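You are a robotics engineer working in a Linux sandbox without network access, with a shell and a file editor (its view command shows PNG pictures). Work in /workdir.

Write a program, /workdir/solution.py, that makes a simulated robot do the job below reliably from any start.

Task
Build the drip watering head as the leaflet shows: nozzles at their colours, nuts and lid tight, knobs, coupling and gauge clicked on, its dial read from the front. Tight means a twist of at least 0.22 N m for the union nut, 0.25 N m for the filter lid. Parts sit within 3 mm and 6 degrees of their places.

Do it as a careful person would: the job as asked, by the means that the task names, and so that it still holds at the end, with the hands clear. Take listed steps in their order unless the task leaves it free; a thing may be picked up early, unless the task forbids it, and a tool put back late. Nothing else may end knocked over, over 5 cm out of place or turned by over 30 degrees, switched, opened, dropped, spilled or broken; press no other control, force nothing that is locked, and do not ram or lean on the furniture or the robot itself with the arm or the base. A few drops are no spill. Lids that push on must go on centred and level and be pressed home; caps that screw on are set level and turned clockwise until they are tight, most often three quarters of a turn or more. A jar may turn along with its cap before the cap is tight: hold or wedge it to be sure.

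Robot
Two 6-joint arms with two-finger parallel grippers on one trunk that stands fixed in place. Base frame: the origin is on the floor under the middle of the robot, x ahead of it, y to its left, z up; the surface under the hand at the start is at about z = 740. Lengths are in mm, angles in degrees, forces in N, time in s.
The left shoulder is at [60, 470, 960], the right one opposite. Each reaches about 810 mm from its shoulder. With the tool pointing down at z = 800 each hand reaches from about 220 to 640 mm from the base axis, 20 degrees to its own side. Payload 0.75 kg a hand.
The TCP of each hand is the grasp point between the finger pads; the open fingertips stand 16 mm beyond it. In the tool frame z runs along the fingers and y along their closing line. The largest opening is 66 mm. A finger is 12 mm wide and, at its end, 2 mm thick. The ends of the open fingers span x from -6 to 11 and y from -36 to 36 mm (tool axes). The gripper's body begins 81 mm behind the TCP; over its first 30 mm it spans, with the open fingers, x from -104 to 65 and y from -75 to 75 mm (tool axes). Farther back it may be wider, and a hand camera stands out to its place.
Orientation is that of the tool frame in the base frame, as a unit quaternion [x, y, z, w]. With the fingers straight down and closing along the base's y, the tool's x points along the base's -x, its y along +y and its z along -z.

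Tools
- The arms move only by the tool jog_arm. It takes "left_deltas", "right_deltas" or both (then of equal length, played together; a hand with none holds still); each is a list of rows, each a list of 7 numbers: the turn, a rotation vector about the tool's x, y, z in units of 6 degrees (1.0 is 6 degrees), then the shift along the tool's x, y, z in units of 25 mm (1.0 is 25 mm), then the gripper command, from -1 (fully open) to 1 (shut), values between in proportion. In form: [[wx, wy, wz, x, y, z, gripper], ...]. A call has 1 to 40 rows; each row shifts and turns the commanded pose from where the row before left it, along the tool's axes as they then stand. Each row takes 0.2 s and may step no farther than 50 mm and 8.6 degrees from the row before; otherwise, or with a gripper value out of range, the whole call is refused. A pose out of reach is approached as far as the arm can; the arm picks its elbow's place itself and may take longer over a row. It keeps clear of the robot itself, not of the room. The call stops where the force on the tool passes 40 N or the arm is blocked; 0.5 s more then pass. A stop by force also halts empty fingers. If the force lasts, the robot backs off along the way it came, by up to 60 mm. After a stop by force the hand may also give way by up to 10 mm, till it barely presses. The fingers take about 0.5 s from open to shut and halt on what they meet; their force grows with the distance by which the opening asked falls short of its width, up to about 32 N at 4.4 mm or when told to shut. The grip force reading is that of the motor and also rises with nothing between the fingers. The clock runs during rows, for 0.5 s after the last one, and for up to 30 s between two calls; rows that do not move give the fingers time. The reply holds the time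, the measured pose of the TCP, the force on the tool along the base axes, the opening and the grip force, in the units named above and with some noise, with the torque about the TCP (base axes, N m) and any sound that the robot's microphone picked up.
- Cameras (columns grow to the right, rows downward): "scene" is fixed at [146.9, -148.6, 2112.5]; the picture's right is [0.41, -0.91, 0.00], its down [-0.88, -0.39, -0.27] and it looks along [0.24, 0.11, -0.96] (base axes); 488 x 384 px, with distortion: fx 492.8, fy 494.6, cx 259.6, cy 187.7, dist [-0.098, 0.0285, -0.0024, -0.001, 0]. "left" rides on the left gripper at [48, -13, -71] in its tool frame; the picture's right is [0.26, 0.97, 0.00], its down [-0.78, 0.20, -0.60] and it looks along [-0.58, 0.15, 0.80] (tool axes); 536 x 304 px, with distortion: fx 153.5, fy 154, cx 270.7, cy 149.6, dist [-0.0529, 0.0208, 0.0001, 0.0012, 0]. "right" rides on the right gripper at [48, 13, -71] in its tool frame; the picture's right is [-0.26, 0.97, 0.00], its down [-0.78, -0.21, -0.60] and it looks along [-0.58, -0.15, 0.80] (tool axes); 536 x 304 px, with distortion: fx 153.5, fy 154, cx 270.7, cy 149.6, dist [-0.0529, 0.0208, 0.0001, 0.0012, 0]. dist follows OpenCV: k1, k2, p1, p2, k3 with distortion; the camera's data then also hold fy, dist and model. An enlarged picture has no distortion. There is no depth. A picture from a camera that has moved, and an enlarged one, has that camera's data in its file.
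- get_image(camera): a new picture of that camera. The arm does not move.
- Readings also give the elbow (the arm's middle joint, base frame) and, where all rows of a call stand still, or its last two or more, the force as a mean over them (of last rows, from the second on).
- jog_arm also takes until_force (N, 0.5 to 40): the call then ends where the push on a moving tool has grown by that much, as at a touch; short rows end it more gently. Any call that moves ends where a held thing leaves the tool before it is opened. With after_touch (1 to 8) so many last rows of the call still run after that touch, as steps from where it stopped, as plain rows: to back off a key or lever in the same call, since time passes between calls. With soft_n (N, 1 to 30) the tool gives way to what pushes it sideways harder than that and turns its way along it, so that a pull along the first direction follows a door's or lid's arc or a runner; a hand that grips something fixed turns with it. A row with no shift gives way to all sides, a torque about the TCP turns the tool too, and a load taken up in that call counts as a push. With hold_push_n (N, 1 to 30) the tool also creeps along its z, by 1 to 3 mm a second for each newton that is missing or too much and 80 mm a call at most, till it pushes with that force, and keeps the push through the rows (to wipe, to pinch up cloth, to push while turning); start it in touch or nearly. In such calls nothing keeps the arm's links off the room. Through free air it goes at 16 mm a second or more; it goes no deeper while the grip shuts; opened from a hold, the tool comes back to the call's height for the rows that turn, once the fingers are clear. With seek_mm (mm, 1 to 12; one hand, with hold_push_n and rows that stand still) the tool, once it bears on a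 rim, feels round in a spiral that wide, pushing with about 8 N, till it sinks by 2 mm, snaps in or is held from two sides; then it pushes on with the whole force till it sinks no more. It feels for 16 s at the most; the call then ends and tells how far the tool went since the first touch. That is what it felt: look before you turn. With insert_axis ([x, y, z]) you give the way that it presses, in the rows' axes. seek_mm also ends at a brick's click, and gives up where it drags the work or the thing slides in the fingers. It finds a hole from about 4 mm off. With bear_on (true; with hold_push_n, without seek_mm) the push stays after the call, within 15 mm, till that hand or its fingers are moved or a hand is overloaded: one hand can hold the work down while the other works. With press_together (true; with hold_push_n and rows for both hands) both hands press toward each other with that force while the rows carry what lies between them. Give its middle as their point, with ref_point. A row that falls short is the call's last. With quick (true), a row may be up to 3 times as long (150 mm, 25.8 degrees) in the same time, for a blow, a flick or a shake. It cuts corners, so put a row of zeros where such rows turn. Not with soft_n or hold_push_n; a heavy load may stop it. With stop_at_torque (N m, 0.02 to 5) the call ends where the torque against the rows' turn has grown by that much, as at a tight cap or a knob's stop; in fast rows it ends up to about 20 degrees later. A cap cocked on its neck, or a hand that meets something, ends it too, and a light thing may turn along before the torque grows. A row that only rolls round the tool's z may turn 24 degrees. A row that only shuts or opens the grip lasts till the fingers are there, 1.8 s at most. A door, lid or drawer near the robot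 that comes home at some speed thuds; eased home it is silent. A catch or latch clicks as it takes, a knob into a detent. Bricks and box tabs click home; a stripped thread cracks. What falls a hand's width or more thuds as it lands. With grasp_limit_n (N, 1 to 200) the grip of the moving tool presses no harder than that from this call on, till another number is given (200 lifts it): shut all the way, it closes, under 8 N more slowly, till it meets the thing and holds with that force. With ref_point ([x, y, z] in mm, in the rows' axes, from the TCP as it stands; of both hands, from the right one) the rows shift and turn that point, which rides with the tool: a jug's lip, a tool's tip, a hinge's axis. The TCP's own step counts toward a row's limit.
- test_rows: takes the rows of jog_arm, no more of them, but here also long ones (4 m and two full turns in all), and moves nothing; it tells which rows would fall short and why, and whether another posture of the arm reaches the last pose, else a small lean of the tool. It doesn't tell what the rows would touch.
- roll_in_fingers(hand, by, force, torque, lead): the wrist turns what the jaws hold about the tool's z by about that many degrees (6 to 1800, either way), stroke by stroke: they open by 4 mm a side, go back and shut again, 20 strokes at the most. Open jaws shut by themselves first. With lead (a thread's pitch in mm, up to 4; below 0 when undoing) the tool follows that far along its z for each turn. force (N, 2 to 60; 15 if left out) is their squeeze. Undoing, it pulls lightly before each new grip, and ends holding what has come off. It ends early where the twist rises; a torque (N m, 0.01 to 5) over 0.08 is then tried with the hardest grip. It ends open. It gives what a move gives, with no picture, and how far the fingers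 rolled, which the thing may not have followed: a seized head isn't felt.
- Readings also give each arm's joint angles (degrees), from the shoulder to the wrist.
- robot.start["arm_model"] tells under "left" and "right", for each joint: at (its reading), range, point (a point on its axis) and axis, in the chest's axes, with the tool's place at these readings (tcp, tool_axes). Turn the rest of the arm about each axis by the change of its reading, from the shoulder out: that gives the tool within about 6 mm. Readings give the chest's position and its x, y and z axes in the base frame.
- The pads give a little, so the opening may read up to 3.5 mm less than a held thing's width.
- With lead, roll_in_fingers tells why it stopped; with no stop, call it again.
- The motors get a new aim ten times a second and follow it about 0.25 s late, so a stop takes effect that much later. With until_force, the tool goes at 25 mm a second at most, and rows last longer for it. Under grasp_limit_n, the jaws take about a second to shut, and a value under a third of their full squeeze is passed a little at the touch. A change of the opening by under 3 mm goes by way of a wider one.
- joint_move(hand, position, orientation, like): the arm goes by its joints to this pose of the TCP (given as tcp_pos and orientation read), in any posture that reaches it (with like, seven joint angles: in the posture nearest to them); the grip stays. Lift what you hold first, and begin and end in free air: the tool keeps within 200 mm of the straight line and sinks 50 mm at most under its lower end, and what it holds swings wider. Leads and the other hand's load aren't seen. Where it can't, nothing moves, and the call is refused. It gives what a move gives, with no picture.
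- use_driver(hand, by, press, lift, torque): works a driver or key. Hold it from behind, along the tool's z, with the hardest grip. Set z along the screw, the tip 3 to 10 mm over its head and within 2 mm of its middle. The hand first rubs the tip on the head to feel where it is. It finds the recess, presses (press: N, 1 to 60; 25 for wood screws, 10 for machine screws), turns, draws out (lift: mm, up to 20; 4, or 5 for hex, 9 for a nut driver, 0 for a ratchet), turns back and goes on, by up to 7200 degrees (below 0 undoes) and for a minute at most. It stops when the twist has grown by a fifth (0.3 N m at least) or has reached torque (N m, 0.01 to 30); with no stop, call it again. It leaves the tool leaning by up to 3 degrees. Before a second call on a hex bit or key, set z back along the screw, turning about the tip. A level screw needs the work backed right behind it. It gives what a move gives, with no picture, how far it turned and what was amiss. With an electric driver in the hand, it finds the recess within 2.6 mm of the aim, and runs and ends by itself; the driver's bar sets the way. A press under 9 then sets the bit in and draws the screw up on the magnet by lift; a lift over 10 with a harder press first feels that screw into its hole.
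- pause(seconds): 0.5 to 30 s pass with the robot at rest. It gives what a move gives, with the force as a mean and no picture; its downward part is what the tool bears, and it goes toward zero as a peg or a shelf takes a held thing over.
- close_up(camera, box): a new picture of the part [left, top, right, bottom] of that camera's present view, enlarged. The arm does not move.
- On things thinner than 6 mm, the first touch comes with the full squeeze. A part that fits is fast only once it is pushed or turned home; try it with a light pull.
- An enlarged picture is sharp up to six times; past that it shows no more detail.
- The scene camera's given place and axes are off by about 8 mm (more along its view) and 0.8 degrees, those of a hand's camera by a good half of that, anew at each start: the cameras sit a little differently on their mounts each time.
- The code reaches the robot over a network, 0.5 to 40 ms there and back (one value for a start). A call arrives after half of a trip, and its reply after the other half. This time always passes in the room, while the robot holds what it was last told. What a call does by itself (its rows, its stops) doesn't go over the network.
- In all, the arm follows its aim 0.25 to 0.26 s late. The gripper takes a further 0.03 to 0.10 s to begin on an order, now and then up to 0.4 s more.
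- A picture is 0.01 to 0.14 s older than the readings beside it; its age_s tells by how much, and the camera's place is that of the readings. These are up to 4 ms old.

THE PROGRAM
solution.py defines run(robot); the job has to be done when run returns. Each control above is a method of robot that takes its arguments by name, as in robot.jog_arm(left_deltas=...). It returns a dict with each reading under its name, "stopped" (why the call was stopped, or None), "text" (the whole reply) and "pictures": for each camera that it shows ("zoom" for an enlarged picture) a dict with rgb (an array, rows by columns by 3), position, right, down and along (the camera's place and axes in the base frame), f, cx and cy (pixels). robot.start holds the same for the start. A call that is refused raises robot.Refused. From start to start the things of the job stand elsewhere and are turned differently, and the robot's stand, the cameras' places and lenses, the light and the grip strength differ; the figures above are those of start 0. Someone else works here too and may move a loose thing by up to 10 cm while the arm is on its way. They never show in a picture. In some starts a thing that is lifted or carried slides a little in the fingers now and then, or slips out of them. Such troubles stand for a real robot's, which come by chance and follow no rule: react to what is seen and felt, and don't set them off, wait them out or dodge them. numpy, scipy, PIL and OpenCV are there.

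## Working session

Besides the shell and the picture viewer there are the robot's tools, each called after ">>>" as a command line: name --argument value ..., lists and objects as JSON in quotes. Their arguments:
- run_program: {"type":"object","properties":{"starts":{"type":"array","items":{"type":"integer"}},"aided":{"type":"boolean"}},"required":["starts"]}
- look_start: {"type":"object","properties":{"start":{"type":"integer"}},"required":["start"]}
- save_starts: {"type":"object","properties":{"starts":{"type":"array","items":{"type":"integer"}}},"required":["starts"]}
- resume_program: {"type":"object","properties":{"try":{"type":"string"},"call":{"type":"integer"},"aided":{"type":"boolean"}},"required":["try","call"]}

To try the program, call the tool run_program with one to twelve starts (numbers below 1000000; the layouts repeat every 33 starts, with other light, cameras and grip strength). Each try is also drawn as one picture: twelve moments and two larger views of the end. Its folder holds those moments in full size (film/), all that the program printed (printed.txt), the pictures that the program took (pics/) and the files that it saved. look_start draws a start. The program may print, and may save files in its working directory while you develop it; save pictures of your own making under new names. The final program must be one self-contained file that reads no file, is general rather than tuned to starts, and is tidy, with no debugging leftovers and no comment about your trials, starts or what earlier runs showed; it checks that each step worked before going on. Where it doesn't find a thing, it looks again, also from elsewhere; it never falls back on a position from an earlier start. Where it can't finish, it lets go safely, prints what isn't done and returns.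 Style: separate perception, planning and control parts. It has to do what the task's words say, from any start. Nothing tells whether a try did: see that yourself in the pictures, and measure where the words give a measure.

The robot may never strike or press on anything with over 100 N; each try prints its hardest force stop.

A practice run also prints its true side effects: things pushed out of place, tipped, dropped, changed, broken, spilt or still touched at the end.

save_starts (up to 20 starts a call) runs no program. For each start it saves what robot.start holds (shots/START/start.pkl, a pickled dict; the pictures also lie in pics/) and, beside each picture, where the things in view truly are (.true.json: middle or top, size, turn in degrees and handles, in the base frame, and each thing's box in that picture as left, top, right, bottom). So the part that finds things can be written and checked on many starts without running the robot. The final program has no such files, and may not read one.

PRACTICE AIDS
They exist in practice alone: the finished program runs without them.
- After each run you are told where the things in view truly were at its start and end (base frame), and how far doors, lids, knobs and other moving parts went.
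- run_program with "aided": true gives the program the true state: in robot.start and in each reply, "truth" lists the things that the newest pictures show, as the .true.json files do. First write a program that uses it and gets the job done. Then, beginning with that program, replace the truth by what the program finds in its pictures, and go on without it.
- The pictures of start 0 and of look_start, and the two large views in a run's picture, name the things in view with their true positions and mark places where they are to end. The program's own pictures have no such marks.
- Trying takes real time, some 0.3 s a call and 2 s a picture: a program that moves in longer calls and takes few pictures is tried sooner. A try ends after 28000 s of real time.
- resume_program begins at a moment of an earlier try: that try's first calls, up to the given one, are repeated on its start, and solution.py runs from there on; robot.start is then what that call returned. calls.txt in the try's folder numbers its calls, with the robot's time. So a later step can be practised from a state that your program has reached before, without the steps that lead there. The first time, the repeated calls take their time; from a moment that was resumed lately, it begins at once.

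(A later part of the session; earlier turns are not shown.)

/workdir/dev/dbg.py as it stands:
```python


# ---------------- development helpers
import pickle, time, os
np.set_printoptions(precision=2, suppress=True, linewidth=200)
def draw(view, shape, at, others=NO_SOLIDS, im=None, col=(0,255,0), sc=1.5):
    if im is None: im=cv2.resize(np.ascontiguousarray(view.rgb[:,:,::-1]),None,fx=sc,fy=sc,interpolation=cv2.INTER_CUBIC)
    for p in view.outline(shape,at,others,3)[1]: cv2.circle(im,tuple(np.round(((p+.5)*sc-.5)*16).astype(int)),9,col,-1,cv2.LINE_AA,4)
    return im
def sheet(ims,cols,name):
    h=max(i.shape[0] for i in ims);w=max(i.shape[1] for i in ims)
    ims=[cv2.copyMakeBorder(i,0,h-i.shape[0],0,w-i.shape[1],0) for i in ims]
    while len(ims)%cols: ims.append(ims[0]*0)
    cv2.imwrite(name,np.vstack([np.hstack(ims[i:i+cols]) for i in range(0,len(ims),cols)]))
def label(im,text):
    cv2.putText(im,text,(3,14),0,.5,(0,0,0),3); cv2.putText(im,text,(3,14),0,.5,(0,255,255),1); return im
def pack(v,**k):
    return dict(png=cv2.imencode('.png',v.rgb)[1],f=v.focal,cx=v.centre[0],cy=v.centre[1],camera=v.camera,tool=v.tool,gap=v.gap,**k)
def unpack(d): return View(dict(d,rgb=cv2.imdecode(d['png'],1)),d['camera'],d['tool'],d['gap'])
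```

View /workdir/runs/029_start0/film.png

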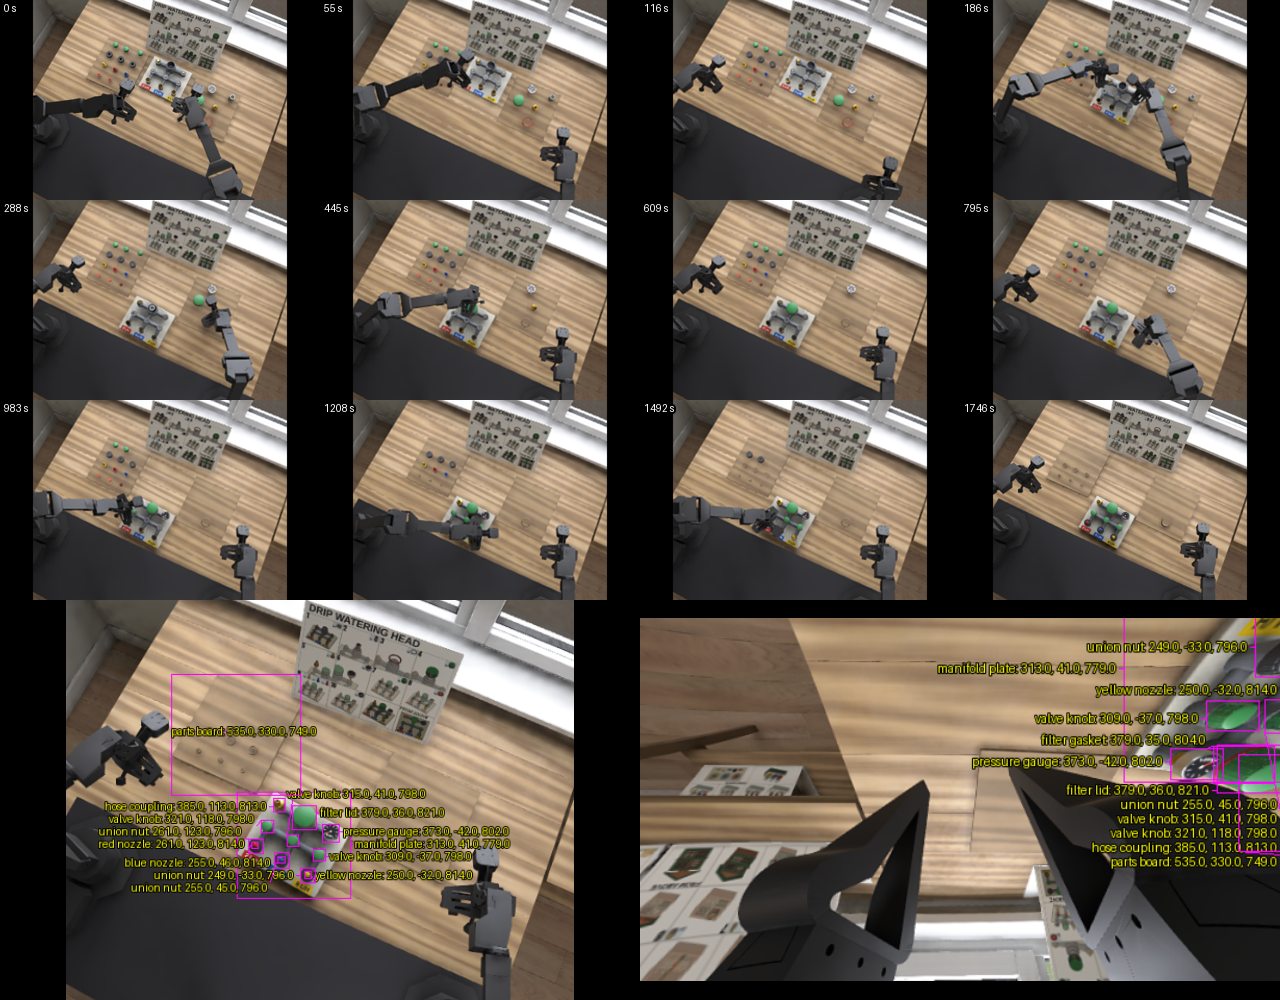

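```bash
cd /workdir && grep -v "roll \|  sunk\|pull\|  plate 0.[6-9]\|  settle" runs/029_start0/log.txt | cut -c1-300 | awk '$1>533' | sed -n 1,125p; tail -1 runs/029_start*/log.txt
```

```text
 533.4   held 0.75 199 change [-0.9 -0.1 -0.9 -0.1  1.5  0. ] gap 29.0 v84
 533.4  insert -78
 539.7   held 0.74 121 change [ 0.1 -0.  -0.3 -0.1 -0.2  0. ] gap 29.0 v85
 542.1   held 0.74 144 change [ 0.1  0.1 -0.2 -0.1 -0.1  0. ] gap 29.0 v87
 564.5    ! jog_arm stopped in row 3 (right hand): the force on the tool passed its limit at 40 N (the readings are from after the stop); the commanded pose is now the measured one []
 564.5 PRINT Trouble: stopped in row 3 (right hand): the force on the tool passed its limit at 40 N (the readings are from after the stop); the commanded pose is now the measured one
 564.5 RECOVER
 564.5    right [382. 110. 809.] 28.8 v89
 568.8    ! jog_arm stopped in row 6 (right hand): the force on the tool passed its limit at 40 N (the readings are from after the stop); the commanded pose is now the measured one []
 568.8 PRINT Trouble: stopped in row 6 (right hand): the force on the tool passed its limit at 40 N (the readings are from after the stop); the commanded pose is now the measured one
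 568.8 ===== hose coupling -78 call 361 real 622
 577.7 find_parts ['nut 0.94 [578 252 757]', 'seal 0.82 [444 259 756]', 'nozzle 0.62 [518 267 758]L'] v90
 580.0 find_parts ['seal 0.88 [445 260 755]'] v91
 581.9 find_parts ['seal 0.78 [445 259 755]'] v92
 589.4 find_parts [] v93
 596.9 find_parts ['nut 1.00 [576 252 760]', 'knob 0.96 [657 243 758]'] v94
 600.6 find_parts [] v95
 603.2 find_parts ['nozzle 0.71 [509 331 767]', 'seal 0.94 [445 402 751]', 'seal 0.94 [443 331 753]', 'seal 0.88 [442 262 755]', 'nozzle 0.70 [510 402 766]', 'nozzle 0.62 [507 261 768]'] v96
 605.8 find_parts ['nut 1.00 [575 404 760]', 'nut 1.00 [574 330 761]', 'nut 1.00 [573 256 760]', 'nozzle 0.71 [508 331 766]', 'seal 1.00 [445 405 746]', 'seal 0.98 [444 332 748]', 'seal 1.00 [443 260 746]', 'knob 1.00 [644 399 757]', 'knob 0.92 [655 245 756]', 'knob 1.00 [644 330 756]', 'nozzle 0.92
 613.8 find_parts ['gauge 0.66 [ 613 -206  771]'] v98
 620.0 find_parts ['nut 0.94 [576 405 759]', 'nut 0.99 [574 331 759]', 'nut 1.00 [575 256 757]', 'nozzle 0.69 [505 331 773]', 'seal 0.94 [446 403 749]', 'seal 1.00 [445 332 749]', 'seal 0.91 [445 260 747]', 'nozzle 0.82 [510 402 766]', 'nozzle 0.81 [509 260 765]'] v99
 623.2 find_parts ['nut 0.89 [577 403 762]', 'nut 0.96 [576 330 764]', 'nut 0.98 [575 257 765]', 'knob 0.97 [644 399 760]', 'knob 1.00 [656 246 759]', 'knob 0.93 [644 330 759]'] v100
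 625.9 find_parts ['knob 0.97 [656 243 762]', 'knob 0.97 [645 327 761]'] v101
 634.8 find_parts ['gauge 0.90 [ 617 -208  763]'] v102
 641.5 find_parts [] v103
 645.1 find_parts ['nut 0.94 [574 409 761]', 'nut 0.91 [574 336 761]', 'knob 0.97 [642 402 757]', 'knob 1.00 [642 333 757]'] v104
 647.9 find_parts ['nut 0.97 [572 335 758]', 'nozzle 0.80 [509 329 763]', 'seal 0.88 [443 402 751]', 'seal 0.63 [441 334 755]', 'nozzle 0.85 [508 401 765]'] v105
 651.1 find_parts ['knob 0.88 [643 402 762]', 'knob 0.97 [642 334 761]'] v106
 658.3 find_parts [] v107
 663.6 find_parts [] v108
 667.0 find_parts [] v109
 669.8 find_parts [] v110
 674.4 find_parts ['gauge 0.90 [ 619 -208  761]'] v111
 677.5 find_parts [] v112
 680.4 find_parts [] v113
 683.6 find_parts [] v114
 685.6 find_parts [] v115
 693.5 find_parts [] v116
 702.0 find_parts [] v117
 706.4 find_parts [] v118
 713.8 find_parts [] v119
 717.1 find_parts ['nut 0.90 [582 403 756]', 'nut 0.96 [581 328 757]', 'nut 1.00 [580 253 757]', 'nozzle 0.67 [510 327 771]', 'seal 0.70 [446 331 756]', 'seal 0.82 [446 260 757]', 'knob 0.91 [652 330 755]', 'knob 0.96 [662 243 756]', 'nozzle 0.61 [513 403 769]', 'nozzle 0.70 [518 270 758]L'] v120
 725.4 find_parts ['gauge 0.81 [ 617 -208  763]', 'nozzle 0.47 [507 254 770]'] v121
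 732.5 find_parts ['nut 0.92 [579 402 756]', 'nut 0.91 [578 327 757]', 'nozzle 0.60 [502 326 778]', 'seal 0.88 [446 401 755]', 'seal 0.97 [444 330 757]', 'seal 0.94 [444 260 755]', 'knob 0.88 [649 327 755]', 'nozzle 0.67 [514 402 766]', 'nozzle 0.70 [513 260 766]'] v122
 735.5 find_parts ['seal 0.60 [446 400 756]', 'seal 0.91 [445 329 755]', 'seal 0.85 [445 259 755]'] v123
 735.5 PRINT Trouble: no view of [689.  46. 758.]
 735.5 RECOVER
 738.2  put_down
 748.2   held 0.68 180 change [-3.1  0.   1.8  0.6 -1.7 -0.3] gap 28.3 v124
 767.2 find_plate 0.84 600 [317.  40. 740.] v125
 767.2 ===== hose coupling -78 call 460 real 892
 767.2  approach hose coupling [ 296. -158.  768.] left pitch 30 cost 6.2 to [389. 113. 790.]
 771.3   part hose coupling 0.80 at [ 294.5 -164.6  740.4] tilt 1 d [-1.4 -6.2 -1.8] v126
 773.5   part hose coupling 0.63 at [ 293.3 -164.5  741.5] tilt 1 d [-1.3  0.   1.2] v127
 775.8 PRINT Trouble: the left hand cannot reach [ 291. -161.  766.]
 775.8 RECOVER
 775.8    left [ 292. -162.  817.] 47.0 v128
 786.0 find_plate 0.86 658 [316.  40. 740.] v129
 786.0 ===== hose coupling -78 call 474 real 909
 786.0  approach hose coupling [ 293. -164.  768.] right pitch 25 cost 8.6 to [388. 113. 790.]
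 795.2   part hose coupling 0.73 at [ 297.5 -164.   743.5] tilt 1 d [4.2 0.6 2. ] v130
 797.2   part hose coupling 0.75 at [ 298.  -163.3  743. ] tilt 1 d [ 0.5  0.7 -0.5] v131
 804.8   closed 29.0 32.2
 807.9   held 0.66 202 change [ 0.8 -0.3  1.5  0.4  2.5 -0.2] gap 29.0 v132
 807.9  insert -78
 816.7   held 0.66 130 change [ 0.3  0.1 -1.5 -0.1 -2.   0. ] gap 29.0 v133
 819.0   held 0.72 148 change [-0.1 -0.1 -0.1  0.3 -0.3 -0.2] gap 29.0 v135
 834.6    ! jog_arm  ['heard: snap']
 834.6   lower True 61.3(-2.0,0.0) 59.3(-1.2,0.0) 58.2(-0.2,0.2) 58.0(-0.1,0.2) 57.9(-0.2,0.2)F3 57.0(-0.8,0.3)F6 53.4(-1.5,-0.1)F6 53.2(-1.2,-0.2)F3 53.1(-1.5,-0.1)F6 51.1(-1.8,0.0)F9 50.7(-1.9,-0.0)F9 47.0(-3.4,0.1)F12
 839.2   SEATED 0.72 [-0.1 -0.7  1.3] tilt 0.5 v138
 839.2 ===== pressure gauge 78 call 511 real 982
 839.2  approach pressure gauge [ 619. -208.  761.] right pitch 15 cost 2.5 to [373. -42. 790.]
 843.5   part pressure gauge 0.94 at [ 616.4 -206.7  748.2] tilt 0 d [-2.5  1.1  3. ] v139
 843.5   dial -92 q 0.69
 843.5  approach pressure gauge [ 617. -207.  764.] right pitch 15 cost 1.6 to [373. -42. 790.]
 844.8   part pressure gauge 0.93 at [ 616.3 -207.   748.3] tilt 1 d [-0.1 -0.3  0. ] v140
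 844.8   dial -92 q 0.68
 846.6   part pressure gauge 0.95 at [ 616.2 -206.6  748.8] tilt 1 d [-0.2  0.3  0.5] v141
 846.6   dial -122 q 0.72
 851.2   closed 42.1 32.0
 854.4   held 0.88 243 change [ 0.4 -0.1 -0.2  0.4  0.1 -0.1] gap 42.1 v142
 854.4   dial -122 q 0.70
 854.4  insert 78
 859.0   held 0.82 153 change [ 0.  -0.1  0.2  0.  -0.  -0. ] gap 42.1 v143
 859.0   dial -123 q 0.61
 861.0   held 0.84 192 change [ 0.  -0.  -0.   0.1  0.  -0. ] gap 42.1 v145
 861.0   dial -123 q 0.67
 875.7    ! jog_arm  ['heard: snap']
 875.7   lower True 59.3(-1.5,0.7) 56.9(0.2,0.6) 54.0(-0.7,0.5) 51.2(-1.4,0.1) 48.2(-1.4,0.4) 46.8(-0.7,0.9) 46.5(-0.4,1.1) 45.4(-0.7,0.5)F3
 879.7   SEATED 0.97 [-0.5 -1.1  0.7] tilt 1.4 v148
 879.7 ===== valve knob -78.0 call 545 real 1035
 879.7  approach valve knob [656. 246. 759.] left pitch 20 cost 2.3 to [322. 117. 791.]
 888.1   part valve knob 0.76 at [654.6 244.  746.1] tilt 1 d [-1.  -1.8 -2.8] v149
 890.3   part valve knob 0.08 at [646.5 236.  744.7] tilt 1 d [-8.  -8.1 -1.4] v150
 890.3 PRINT Trouble: the valve knob is not seen any more
 890.3 RECOVER
 890.3    left [649. 255. 777.] 46.1 v151
 901.1 find_plate 0.85 536 [317.  39. 741.] v152
 901.1 ===== valve knob -78.0 call 558 real 1057
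 901.1  approach valve knob [654. 244. 756.] left pitch 20 cost 2.1 to [325. 116. 791.]
 906.2   part valve knob 0.75 at [663.6 224.4 746.6] tilt 1 d [  9.  -19.7   0.6] v153
 906.2  approach valve knob [663. 225. 757.] left pitch 25 cost 3.0 to [325. 116. 791.]
 908.3   part valve knob 0.80 at [662.2 224.5 748.7] tilt 1 d [-1.3  0.1  2.1] v154
 910.1   part valve knob 0.79 at [663.  224.2 747.3] tilt 1 d [ 0.8 -0.3 -1.4] v155
 914.5   closed 27.0 31.8
 917.6   held 0.78 129 change [-2.4  0.9  2.5 -3.5 -0.1  1.6] gap 27.0 v156
 917.6  insert -78.0
 923.4   held 0.71 65 change [ 2.4  0.2 -3.6 -0.3  6.3 -0.3] gap 27.0 v157
 923.4 PRINT Trouble: the left hand cannot reach [323. 113. 831.]
 923.4 RECOVER
 923.4    left [340.  70. 855.] 27.0 v159
 929.4  put_down
 933.4   held 0.73 142 change [-1.  -0.5  1.7  1.3 -1.8 -0.6] gap 27.0 v160
 947.8 find_plate 0.87 545 [316.  40. 740.] v161
 947.8 ===== valve knob -78.0 call 589 real 1110
 947.8  approach valve knob [495.  40. 750.] left pitch 20 cost 3.9 to [324. 117. 791.]
 952.3   part valve knob 0.75 at [495.   43.7 741.4] tilt 1 d [0.  3.6 1.9] v162
 954.3   part valve knob 0.87 at [494.6  43.5 740.6] tilt 1 d [-0.4 -0.2 -0.9] v163
 959.3   closed 27.0 32.4
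 962.4   held 0.70 132 change [-3.3  0.6  3.6 -2.6 -1.7  1. ] gap 27.0 v164
 962.4  insert -78.0
 967.1   held 0.75 71 change [-0.2  0.1  0.1  0.8 -1.3 -0.2] gap 27.0 v165
 969.4   held 0.79 81 change [ 0.  -0.   0.  -1.1  1.   0.3] gap 27.0 v167
 992.8    ! jog_arm  ['heard: snap']
 992.8   lower True 62.3(0.2,-0.8) 59.4(-0.8,-1.0) 55.8(-1.9,-0.8) 55.5(-0.6,-0.6) 54.4(0.4,0.5)F3 54.3(0.6,0.5)F3 53.8(0.5,0.5)F6 49.4(-3.2,0.2)F9 47.7(-2.6,0.1)F6 47.4(-2.2,0.1)F6 47.0(-2.1,0.1)F9 46.3(-1.7,-0.2)F12 44.7(-1.6,-0.3)F15 43.7(-1.5,-0.3)F15 43.3(-1.4,-0.3)F15tail: option used in invalid context -- 1
```

```bash
cd /workdir && wc -l src/* && cat build.sh
```

```text
   174 src/10_geometry.py
   248 src/20_models.py
   174 src/30_vision.py
   221 src/35_finding.py
   105 src/40_calibration.py
   322 src/50_planning.py
   278 src/60_control.py
   165 src/70_lookout.py
   253 src/80_skills.py
   131 src/90_job.py
  2071 total
#!/bin/bash
# ./build.sh -> clean solution; ./build.sh dev [files] -> traced one
cd /workdir; cat src/*.py dev/dbg.py > dev/L.py
if [ "$1" = dev ]; then shift; cat src/*.py dev/dbg.py dev/trace.py "$@" > solution.py; else cat src/*.py > solution.py; fi
python3 -m py_compile solution.py && wc -l solution.py; python3 -m pyflakes solution.py 2>/dev/null | head
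```

```bash
cd /workdir && cat src/10_geometry.py src/20_models.py
```

```text
"""Builds the drip watering head that the leaflet shows.

Lengths are in mm, angles in degrees and forces in N. A pose is a 4 x 4 matrix in the base frame.
The parts of this file: geometry, models, perception, planning, control, the job.
"""
import itertools
from collections import Counter
from dataclasses import dataclass, field

import cv2
import numpy as np
from scipy.spatial import ConvexHull
from scipy.spatial.distance import cdist
from scipy.spatial.transform import Rotation

cv2.setNumThreads(1)

HANDS = ("left", "right")
UP = np.array([0.0, 0.0, 1.0])


class Trouble(Exception):
    """A step did not work; the caller may try again."""


# ======================================================================================
# Geometry
# ======================================================================================

def rot(vector):
    """The rotation matrix of a rotation vector."""
    return cv2.Rodrigues(np.radians(np.asarray(vector, float)))[0]


def rotvec(matrix):
    return Rotation.from_matrix(matrix).as_rotvec(degrees=True)


def pose(place=(0, 0, 0), turn=np.eye(3)):
    result = np.eye(4)
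    result[:3, :3], result[:3, 3] = turn, place
    return result


def flat_pose(x, y, z, yaw=0.0):
    return pose((x, y, z), rot(UP * yaw))


def inverse(a):
    return pose(-a[:3, :3].T @ a[:3, 3], a[:3, :3].T)


def carry(a, points):
    return np.asarray(points, float) @ a[:3, :3].T + a[:3, 3]


def shifted(a, by):
    return pose(a[:3, 3] + by, a[:3, :3])


def moved(a, twist):
    """The pose shifted by twist[:3] and turned about its own origin by twist[3:], in base axes."""
    return pose(a[:3, 3] + twist[:3], rot(twist[3:]) @ a[:3, :3])


def twist_between(a, b):
    return np.r_[b[:3, 3] - a[:3, 3], rotvec(b[:3, :3] @ a[:3, :3].T)]


def length(vector):
    return np.linalg.norm(vector, axis=-1)


def unit(vector):
    return vector / (length(vector)[..., None] + 1e-12)


def heading(vector):
    return np.degrees(np.arctan2(vector[1], vector[0]))


def wrap(angle):
    return (angle + 180) % 360 - 180


def turn_onto(a, b):
    """The shortest rotation vector that takes direction a to direction b."""
    axis = np.cross(a, b)
    return unit(axis) * np.degrees(np.arctan2(length(axis), a @ b))


def angle_between(a, b):
    return np.degrees(np.arctan2(length(np.cross(a, b)), a @ b))


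def swing(axis, a, b):
    """The angle about an axis that brings direction a nearest to direction b."""
    return np.degrees(np.arctan2(np.cross(a, b) @ axis, a @ b - (a @ axis) * (b @ axis)))


def tool_turn(yaw, pitch=0.0):
    """Fingers down, pitched forward toward the heading yaw, with the camera behind them."""
    return rot(UP * yaw) @ rot((0, -pitch, 0)) @ np.diag([-1.0, 1.0, -1.0])


class Kinematics:
    """One arm's chain of six joints."""

    JOINTS = [0, 1, 3, 4, 5, 6]
    REACH = 594.0

    def __init__(self, model, chest):
        self.zero = np.array(model["at"])[self.JOINTS]
        self.limits = np.array(model["range"])[self.JOINTS]
        self.points = np.array(model["point"])[self.JOINTS] + chest
        self.axes = unit(np.array(model["axis"])[self.JOINTS])
        self.tool = pose(model["tcp"] + chest, Rotation.from_matrix(np.transpose(model["tool_axes"])).as_matrix())
        self.shoulder, self.sense = self.points[1], np.sign(self.axes[5] @ self.tool[:3, 2])
        self.wrist = carry(inverse(self.tool), self.points[4])
        links = self.points[[2, 4]] - self.points[[1, 2]]
        self.links, self.bend = length(links), angle_between(*links)

    def chain(self, angles):
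        """The tool's pose, and a point and the direction of each joint's axis."""
        frame, points, axes = np.eye(4), [], []
        for axis, point, angle in zip(self.axes, self.points, angles - self.zero):
            points.append(carry(frame, point))
            axes.append(frame[:3, :3] @ axis)
            turn = rot(axis * angle)
            frame = frame @ pose(point - turn @ point, turn)
        return frame @ self.tool, np.array(points), np.array(axes)

    def forward(self, angles):
        return self.chain(angles)[0]

    def jacobian(self, angles, local=(0, 0, 0)):
        """The tool's pose, and the twist of a point of the tool for one degree of each joint."""
        tool, points, axes = self.chain(angles)
        return tool, np.vstack([np.radians(np.cross(axes, carry(tool, local) - points)).T, axes.T])

    def span(self, goal):
        """How far the wrist is from the shoulder in a pose."""
        return length(carry(goal, self.wrist) - self.shoulder)

    def backward(self, goal):
        """The joint angles for a pose; None near a joint's end, a stretched elbow or a straight wrist."""
        wrist, span, (upper, lower) = carry(goal, self.wrist), self.span(goal), self.links
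        if not 200 < span < self.REACH:
            return None
        angles = self.zero.copy()
        angles[2] += np.degrees(np.arccos((span ** 2 - upper ** 2 - lower ** 2) / (2 * upper * lower))) - self.bend
        for joint in (0, 1):
            _, points, axes = self.chain(angles)
            angles[joint] += swing(axes[joint], points[4] - points[joint], wrist - points[joint])
        _, points, _ = self.chain(angles)
        angles[4] = angle_between(points[4] - points[2], goal[:3, 2])
        if angles[4] < 15:
            return None
        for joint, column in ((3, 2), (5, 0)):
            tool, _, axes = self.chain(angles)
            angles[joint] = wrap(angles[joint] + swing(axes[joint], tool[:3, column], goal[:3, column]))
        tool, jacobian = self.jacobian(angles)
        angles += np.linalg.solve(jacobian, twist_between(tool, goal))
        return angles if ((angles > self.limits[:, 0] + 8) & (angles < self.limits[:, 1] - 8)).all() else None

    def weight_torques(self, angles):
        """About how many N m the arm's own weight puts on each joint."""
        tool, points, axes = self.chain(angles)
        middles = [0.3 * points[1] + 0.7 * points[2], (points[2] + points[4]) / 2, carry(tool, (-15, 0, -130))]
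        torques = np.zeros(6)
        for joint, first in ((1, 0), (2, 1), (3, 2), (4, 2)):
            arm = np.sum(middles[first:] - points[joint], axis=0)
            torques[joint] = np.cross(arm, -0.0088 * UP) @ axes[joint]
        return torques


# ======================================================================================
# Models: the shapes of the hand, the plate and the parts
# ======================================================================================

TABLE, TABLE_FRONT = 740.0, 190.0
BOARD = TABLE + 8.0


class Shape:
    """The edges that a thing shows in a picture, and the cylinders that it fills."""

    def __init__(self):
        self.circles, self.walls, self.pipes, self.lines, self.cylinders = [], [], [], [], []

    def add_post(self, x, y, sections, circles):
        """An upright round thing: sections are (radius, z, radius, z), circles (radius, z)."""
        for r0, z0, r1, z1 in sections:
            self.walls.append((x, y, r0, z0, r1, z1))
            self.cylinders.append((x, y, z0, x, y, z1, min(r0, r1)))
        self.circles += [(x, y, z, r) for r, z in circles]

    def add_pipe(self, a, b, radius):
        self.pipes.append((np.array(a, float), np.array(b, float), radius))
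        self.cylinders.append((*a, *b, radius))

    def add_lines(self, *corners):
        self.lines += [(np.array(a, float), np.array(b, float)) for a, b in zip(corners, corners[1:])]

    def solids(self, at):
        """Rows of (one end, other end, radius) in the base frame."""
        c = np.array(self.cylinders, float).reshape(-1, 7)
        return np.c_[carry(at, c[:, :3]), carry(at, c[:, 3:6]), c[:, 6]]

    def edges(self, eye, step):
        """Points on the edges as seen from the eye, and the edges' directions there."""
        points, directions, lines = [], [], list(self.lines)
        for x, y, z, r in self.circles:
            a = np.linspace(0, 2 * np.pi, max(12, int(2 * np.pi * r / step)), endpoint=False)
            points.append(np.stack([x + r * np.cos(a), y + r * np.sin(a), z + 0 * a], 1))
            directions.append(np.stack([-np.sin(a), np.cos(a), 0 * a], 1))
        for x, y, r0, z0, r1, z1 in self.walls:
            to_eye = eye - (x, y, z0)
            cosine = (r0 + to_eye[2] * (r1 - r0) / (z1 - z0)) / (np.hypot(*to_eye[:2]) + 1e-9)
            for side in (-1, 1) if abs(cosine) < 1 else ():
                a = np.arctan2(to_eye[1], to_eye[0]) + side * np.arccos(cosine)
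                out = np.array([np.cos(a), np.sin(a), 0])
                lines.append((r0 * out + (x, y, z0), r1 * out + (x, y, z1)))
        for a, b, r in self.pipes:
            axis = unit(b - a)
            to_eye = eye - a - axis * ((eye - a) @ axis)
            cosine = min(r / length(to_eye), 1)
            for side in (-1, 1):
                out = cosine * unit(to_eye) + side * np.sqrt(1 - cosine ** 2) * np.cross(axis, unit(to_eye))
                lines.append((a + r * out, b + r * out))
        for a, b in lines:
            count = max(1, int(length(b - a) / step))
            points.append(a + ((np.arange(count) + 0.5) / count)[:, None] * (b - a))
            directions.append(np.tile(unit(b - a), (count, 1)))
        return np.vstack(points), np.vstack(directions)


# One finger in tool axes, with y counted outward from half the opening: z, x from, x to, y from, y to.
FINGER = [(16, -1.2, 8.5, 0, 2.1), (-30, -17.6, 18, 4.4, 21.7), (-47, -23, 26.5, 6, 26), (-81, -26, 26, 7, 28)]
FINGERTIP, PAD = np.array([3.6, 0.0, 16.0]), np.array([3.6, 0.0, 13.0])
FINGER_CORNERS = np.array([[(x, y, z) for x in (x0, x1) for y in (y0, y1)] for z, x0, x1, y0, y1 in FINGER])
FINGER_PLANES = [np.unique(ConvexHull(np.vstack(pair)).equations.round(5), axis=0)
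                 for pair in zip(FINGER_CORNERS, FINGER_CORNERS[1:])]


def lattice(*spans):
    """The points of a lattice, given (from, to, count) for each axis."""
    return np.array(list(itertools.product(*[np.linspace(*span) for span in spans])))


FINGER_SKIN = np.vstack([lattice((x0, x1, 5), (y0, y1, 3), (z, z, 1))
                         for z in (16, 12, 8, 3, -3, -10, -18, -27, -37, -47, -60, -72)
                         for x0, x1, y0, y1 in [[np.interp(z, *np.array(FINGER)[::-1, [0, k]].T) for k in (1, 2, 3, 4)]]])
HAND_SKIN = np.vstack([lattice((-42, 42, 7), (-75, 75, 11), (-81, -111, 2)),
                       lattice((-104, 65, 13), (-35, 35, 6), (-81, -111, 2)),
                       lattice((32, 64, 3), (-33, 33, 5), (-66, -66, 1)),
                       lattice((-45, 45, 4), (-45, 45, 4), (-140, -220, 3))])


def finger_skin(gap):
    """Points all over both fingers, in tool axes."""
    return np.vstack([(FINGER_SKIN + (0, gap / 2, 0)) * (1, side, 1) for side in (-1, 1)])


def finger_shape(gap):
    """The straight outlines of the open fingertips, in tool axes."""
    shape = Shape()
    for side in (-1, 1):
        for line in ([(0.0, -0.08, 16), (7.3, -0.08, 16)], [(-1.87, 0.1, 14.2), (-14.05, 3.44, -20)],
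                     [(8.92, 2.91, 14.08), (13.45, 12.32, -8)]):
            shape.add_lines(*[(x, side * (gap / 2 + y), z) for x, y, z in line])
    return shape


# The plate's frame lies on the table under its middle, with the labels toward -y.
PLATE_SIZE = np.array([119.4, 99.5, 15.0])
COLUMNS = (-78.0, 0.0, 78.0)
LABEL_ROW, OUTLET_ROW, VALVE_ROW, REAR_ROW = -86.8, -58.3, 1.7, 65.7


def plate_shape():
    shape, (w, d, top), pipe = Shape(), PLATE_SIZE, 27.35
    for x in COLUMNS:
        shape.add_post(x, OUTLET_ROW, [(13.0, top, 13.0, 46.3), (13.25, 46.3, 13.25, 56.4)],
                       [(13.0, top), (13.25, 46.3), (13.25, 56.4), (10.65, 56.4)])
        shape.add_post(x, VALVE_ROW, [(14.95, top, 14.95, 47.25), (3.5, 47.25, 3.5, 58.1)],
                       [(14.95, top), (14.95, 47.25), (3.5, 47.25), (3.5, 58.1)])
        shape.add_pipe((x, OUTLET_ROW, pipe), (x, VALVE_ROW, pipe), 9.0)
        shape.add_lines((x + 27.8, -96.3, top), (x + 27.8, -77.2, top), (x - 27.8, -77.2, top), (x - 27.8, -96.3, top))
    for x, body, shoulder, stud, end in ((-78, 15.65, 45.55, 7.3, 63.6), (78, 13.6, 45.45, 4.4, 57.6)):
        shape.add_post(x, REAR_ROW, [(body, top, body, shoulder), (stud, shoulder, stud, end)],
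                       [(body, top), (body, shoulder), (stud, shoulder), (stud, end)])
    shape.add_post(0, REAR_ROW, [(28.8, top, 28.8, 61.4), (23.65, 61.4, 23.65, 78.4)],
                   [(28.8, top), (28.8, 61.4), (23.65, 78.4), (20.55, 78.4)])
    for y in (VALVE_ROW, REAR_ROW):
        shape.add_pipe((-78, y, pipe), (78, y, pipe), 11.05)
    shape.add_pipe((0, VALVE_ROW, pipe), (0, REAR_ROW, pipe), 11.05)
    shape.add_lines(*[(x * w, y * d, top - 0.5) for x, y in ((-1, -1), (1, -1), (1, 1), (-1, 1), (-1, -1))])
    return shape


PLATE = plate_shape()
PLATE_CORNERS = np.array([(-1, -1, 1), (1, -1, 1), (1, 1, 1), (-1, 1, 1)]) * PLATE_SIZE
PLATE_HULL = np.vstack([PLATE_CORNERS, PLATE_CORNERS * (1, 1, 0), lattice((-98, 98, 2), (-75, 95, 2), (80, 80, 1))])
PLATE_POSTS = [(x, y, r) for x, y, z0, _, _, z1, r in PLATE.cylinders if z0 == PLATE_SIZE[2] and r < 20]


def lathe(profile, circles):
    """A round part from its outline and its visible circles, both as (radius, z)."""
    shape = Shape()
    shape.add_post(0, 0, [(*a, *b) for a, b in zip(profile, profile[1:]) if b[1] > a[1]], circles)
    return shape


def circle(radius, z, count=16):
    a = np.linspace(0, 2 * np.pi, count, endpoint=False)
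    return np.c_[radius * np.cos(a), radius * np.sin(a), np.full(count, z)]


@dataclass(eq=False)
class Kind:
    """A kind of part. Its frame lies in the middle of its underside."""
    name: str
    colour: str
    shape: Shape
    grip_width: float
    grip_height: float      # of the fingertips over its underside
    squeeze: float
    steepest: float         # how far the tool may lean while it puts the part on
    raised: float = 0.0     # how high its holder keeps it over the board
    reversible: bool = False
    shiny: bool = False     # its sides mirror the table

    def __post_init__(self):
        rings = {(r, z) for _, _, z, r in self.shape.circles} | {w[k:k + 2] for w in self.shape.walls for k in (2, 4)}
        self.hull = np.vstack([circle(r, z) for r, z in sorted(rings)])
        self.radius, self.height = self.hull[:, 0].max(), self.hull[:, 2].max()
        self.middle = UP * self.height / 2

    def resting(self, x, y, level, turn=np.eye(3)):
        """The pose in which it rests on a level with its middle over a place."""
        dx, dy, _ = turn @ self.middle
        return pose((x - dx, y - dy, level - (self.hull @ turn[2]).min()), turn)


NOZZLE_SHAPE = lathe([(10, 0), (10, 6.8), (6.4, 6.8), (6.4, 32.5), (2.9, 35), (2.9, 43), (2.2, 46)],
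                     [(10, 6.8), (2.2, 46)])
NOZZLES = {colour: Kind(colour + " nozzle", colour, NOZZLE_SHAPE, 12.8, 21, 20, 35) for colour in ("red", "blue", "yellow")}
SCREEN = Kind("filter screen", "grey",
              lathe([(14, 0), (14, 47.5)], [(14, z) for z in (0.5, 5, 15, 19, 29, 33, 43)] + [(13, 48), (10.3, 48)]),
              28, 38, 20, 35, reversible=True, shiny=True)
GASKET = Kind("filter gasket", "red", lathe([(29, 1), (29, 3)], [(29, 0.9), (28, 4), (25, 4)]),
              4, 1.3, 10, 20, raised=7, reversible=True)
LID = Kind("filter lid", "green", lathe([(28.9, 0.5), (28.9, 29)], [(28.7, 0.5), (28.4, 30)]), 57.8, 14, 200, 30)
COUPLING = Kind("hose coupling", "yellow",
                lathe([(14.6, 0), (14.6, 19.5), (12.4, 19.5), (12.4, 29), (6.3, 33), (6.3, 47), (5, 52)],
                      [(14.5, 0.5), (14.3, 19.5), (12.4, 29), (5, 52), (3.6, 52)]), 29.2, 6, 200, 30)
GAUGE = Kind("pressure gauge", "grey",
             lathe([(11, 0), (11, 16), (21.7, 16), (21.7, 31)], [(11, 0.3), (21.7, 16), (21.1, 32), (19.6, 32)]),
             43.4, 19, 200, 30, shiny=True)
KNOB = Kind("valve knob", "green", lathe([(13.9, 0.5), (13.9, 19)], [(13.7, 0.7), (13.45, 20)]), 27.8, 6, 200, 35)
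SEAL = Kind("rubber seal", "red", lathe([(10, 1), (10, 4)], [(10, 0.9), (9, 5), (5, 5)]),
            20, 2.0, 6, 20, raised=7, reversible=True)
NUT = Kind("union nut", "grey", lathe([(17.8, 0.5), (17.8, 15)], [(17.6, 0.5), (17.05, 16), (7.4, 16)]),
           35.6, 4, 200, 30)
GASKET_WALL = 26.5          # the middle of the gasket's wall lies this far from its axis
RINGS = (SEAL, GASKET)
KINDS = [SCREEN, GASKET, LID, COUPLING, GAUGE, KNOB, SEAL, NUT, *NOZZLES.values()]
KITS = ((GASKET, LID, COUPLING, GAUGE), (KNOB, SEAL, NUT, *NOZZLES.values()))       # each is laid out on a board


@dataclass(eq=False)
class Part:
    kind: Kind
    pose: np.ndarray
    score: float = 1.0      # how well it was seen
    dial: float = 0.0       # by how much a gauge's dial is turned in its frame

    @property
    def centre(self):
        return carry(self.pose, self.kind.middle)

    @property
    def hull(self):
        return carry(self.pose, self.kind.hull)

    @property
    def solids(self):
        return self.kind.shape.solids(self.pose)

    @property
    def upright(self):
        return self.pose[2, 2] > 0.7

    def carried(self, by):
        return Part(self.kind, by @ self.pose, self.score, self.dial)


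@dataclass(eq=False)
class Seat:
    """Where a part belongs on the plate. The heights are those of the part's underside."""
    kind: Kind
    x: float
    y: float
    rim: float              # where it first meets the plate's fitting
    rest: float             # how far the hand takes it down
    home: float             # where it ends
    fastening: str = "none"

    def at(self, z, yaw=0.0):
        return flat_pose(self.x, self.y, z, yaw)


def leaflet_steps(colours):
    """The seats in the order of the leaflet, given the colours of the three labels."""
    return ([Seat(SCREEN, 0, REAR_ROW, 78.4, 42.0, 42.0), Seat(GASKET, 0, REAR_ROW, 78.4, 77.4, 61.4),
             Seat(LID, 0, REAR_ROW, 78.4, 75.0, 66.0, "screw"), Seat(COUPLING, -78, REAR_ROW, 63.6, 45.5, 45.9, "click"),
             Seat(GAUGE, 78, REAR_ROW, 57.6, 45.5, 46.0, "click")]
            + [Seat(KNOB, x, VALVE_ROW, 58.1, 47.3, 48.0, "click") for x in COLUMNS]
            + [Seat(SEAL, x, OUTLET_ROW, 56.4, 54.6, 46.0) for x in COLUMNS]
            + [Seat(NOZZLES[colour], x, OUTLET_ROW, 56.4, 51.0, 51.0) for x, colour in zip(COLUMNS, colours)]
            + [Seat(NUT, x, OUTLET_ROW, 97.0, 54.5, 48.3, "screw") for x in COLUMNS])
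```

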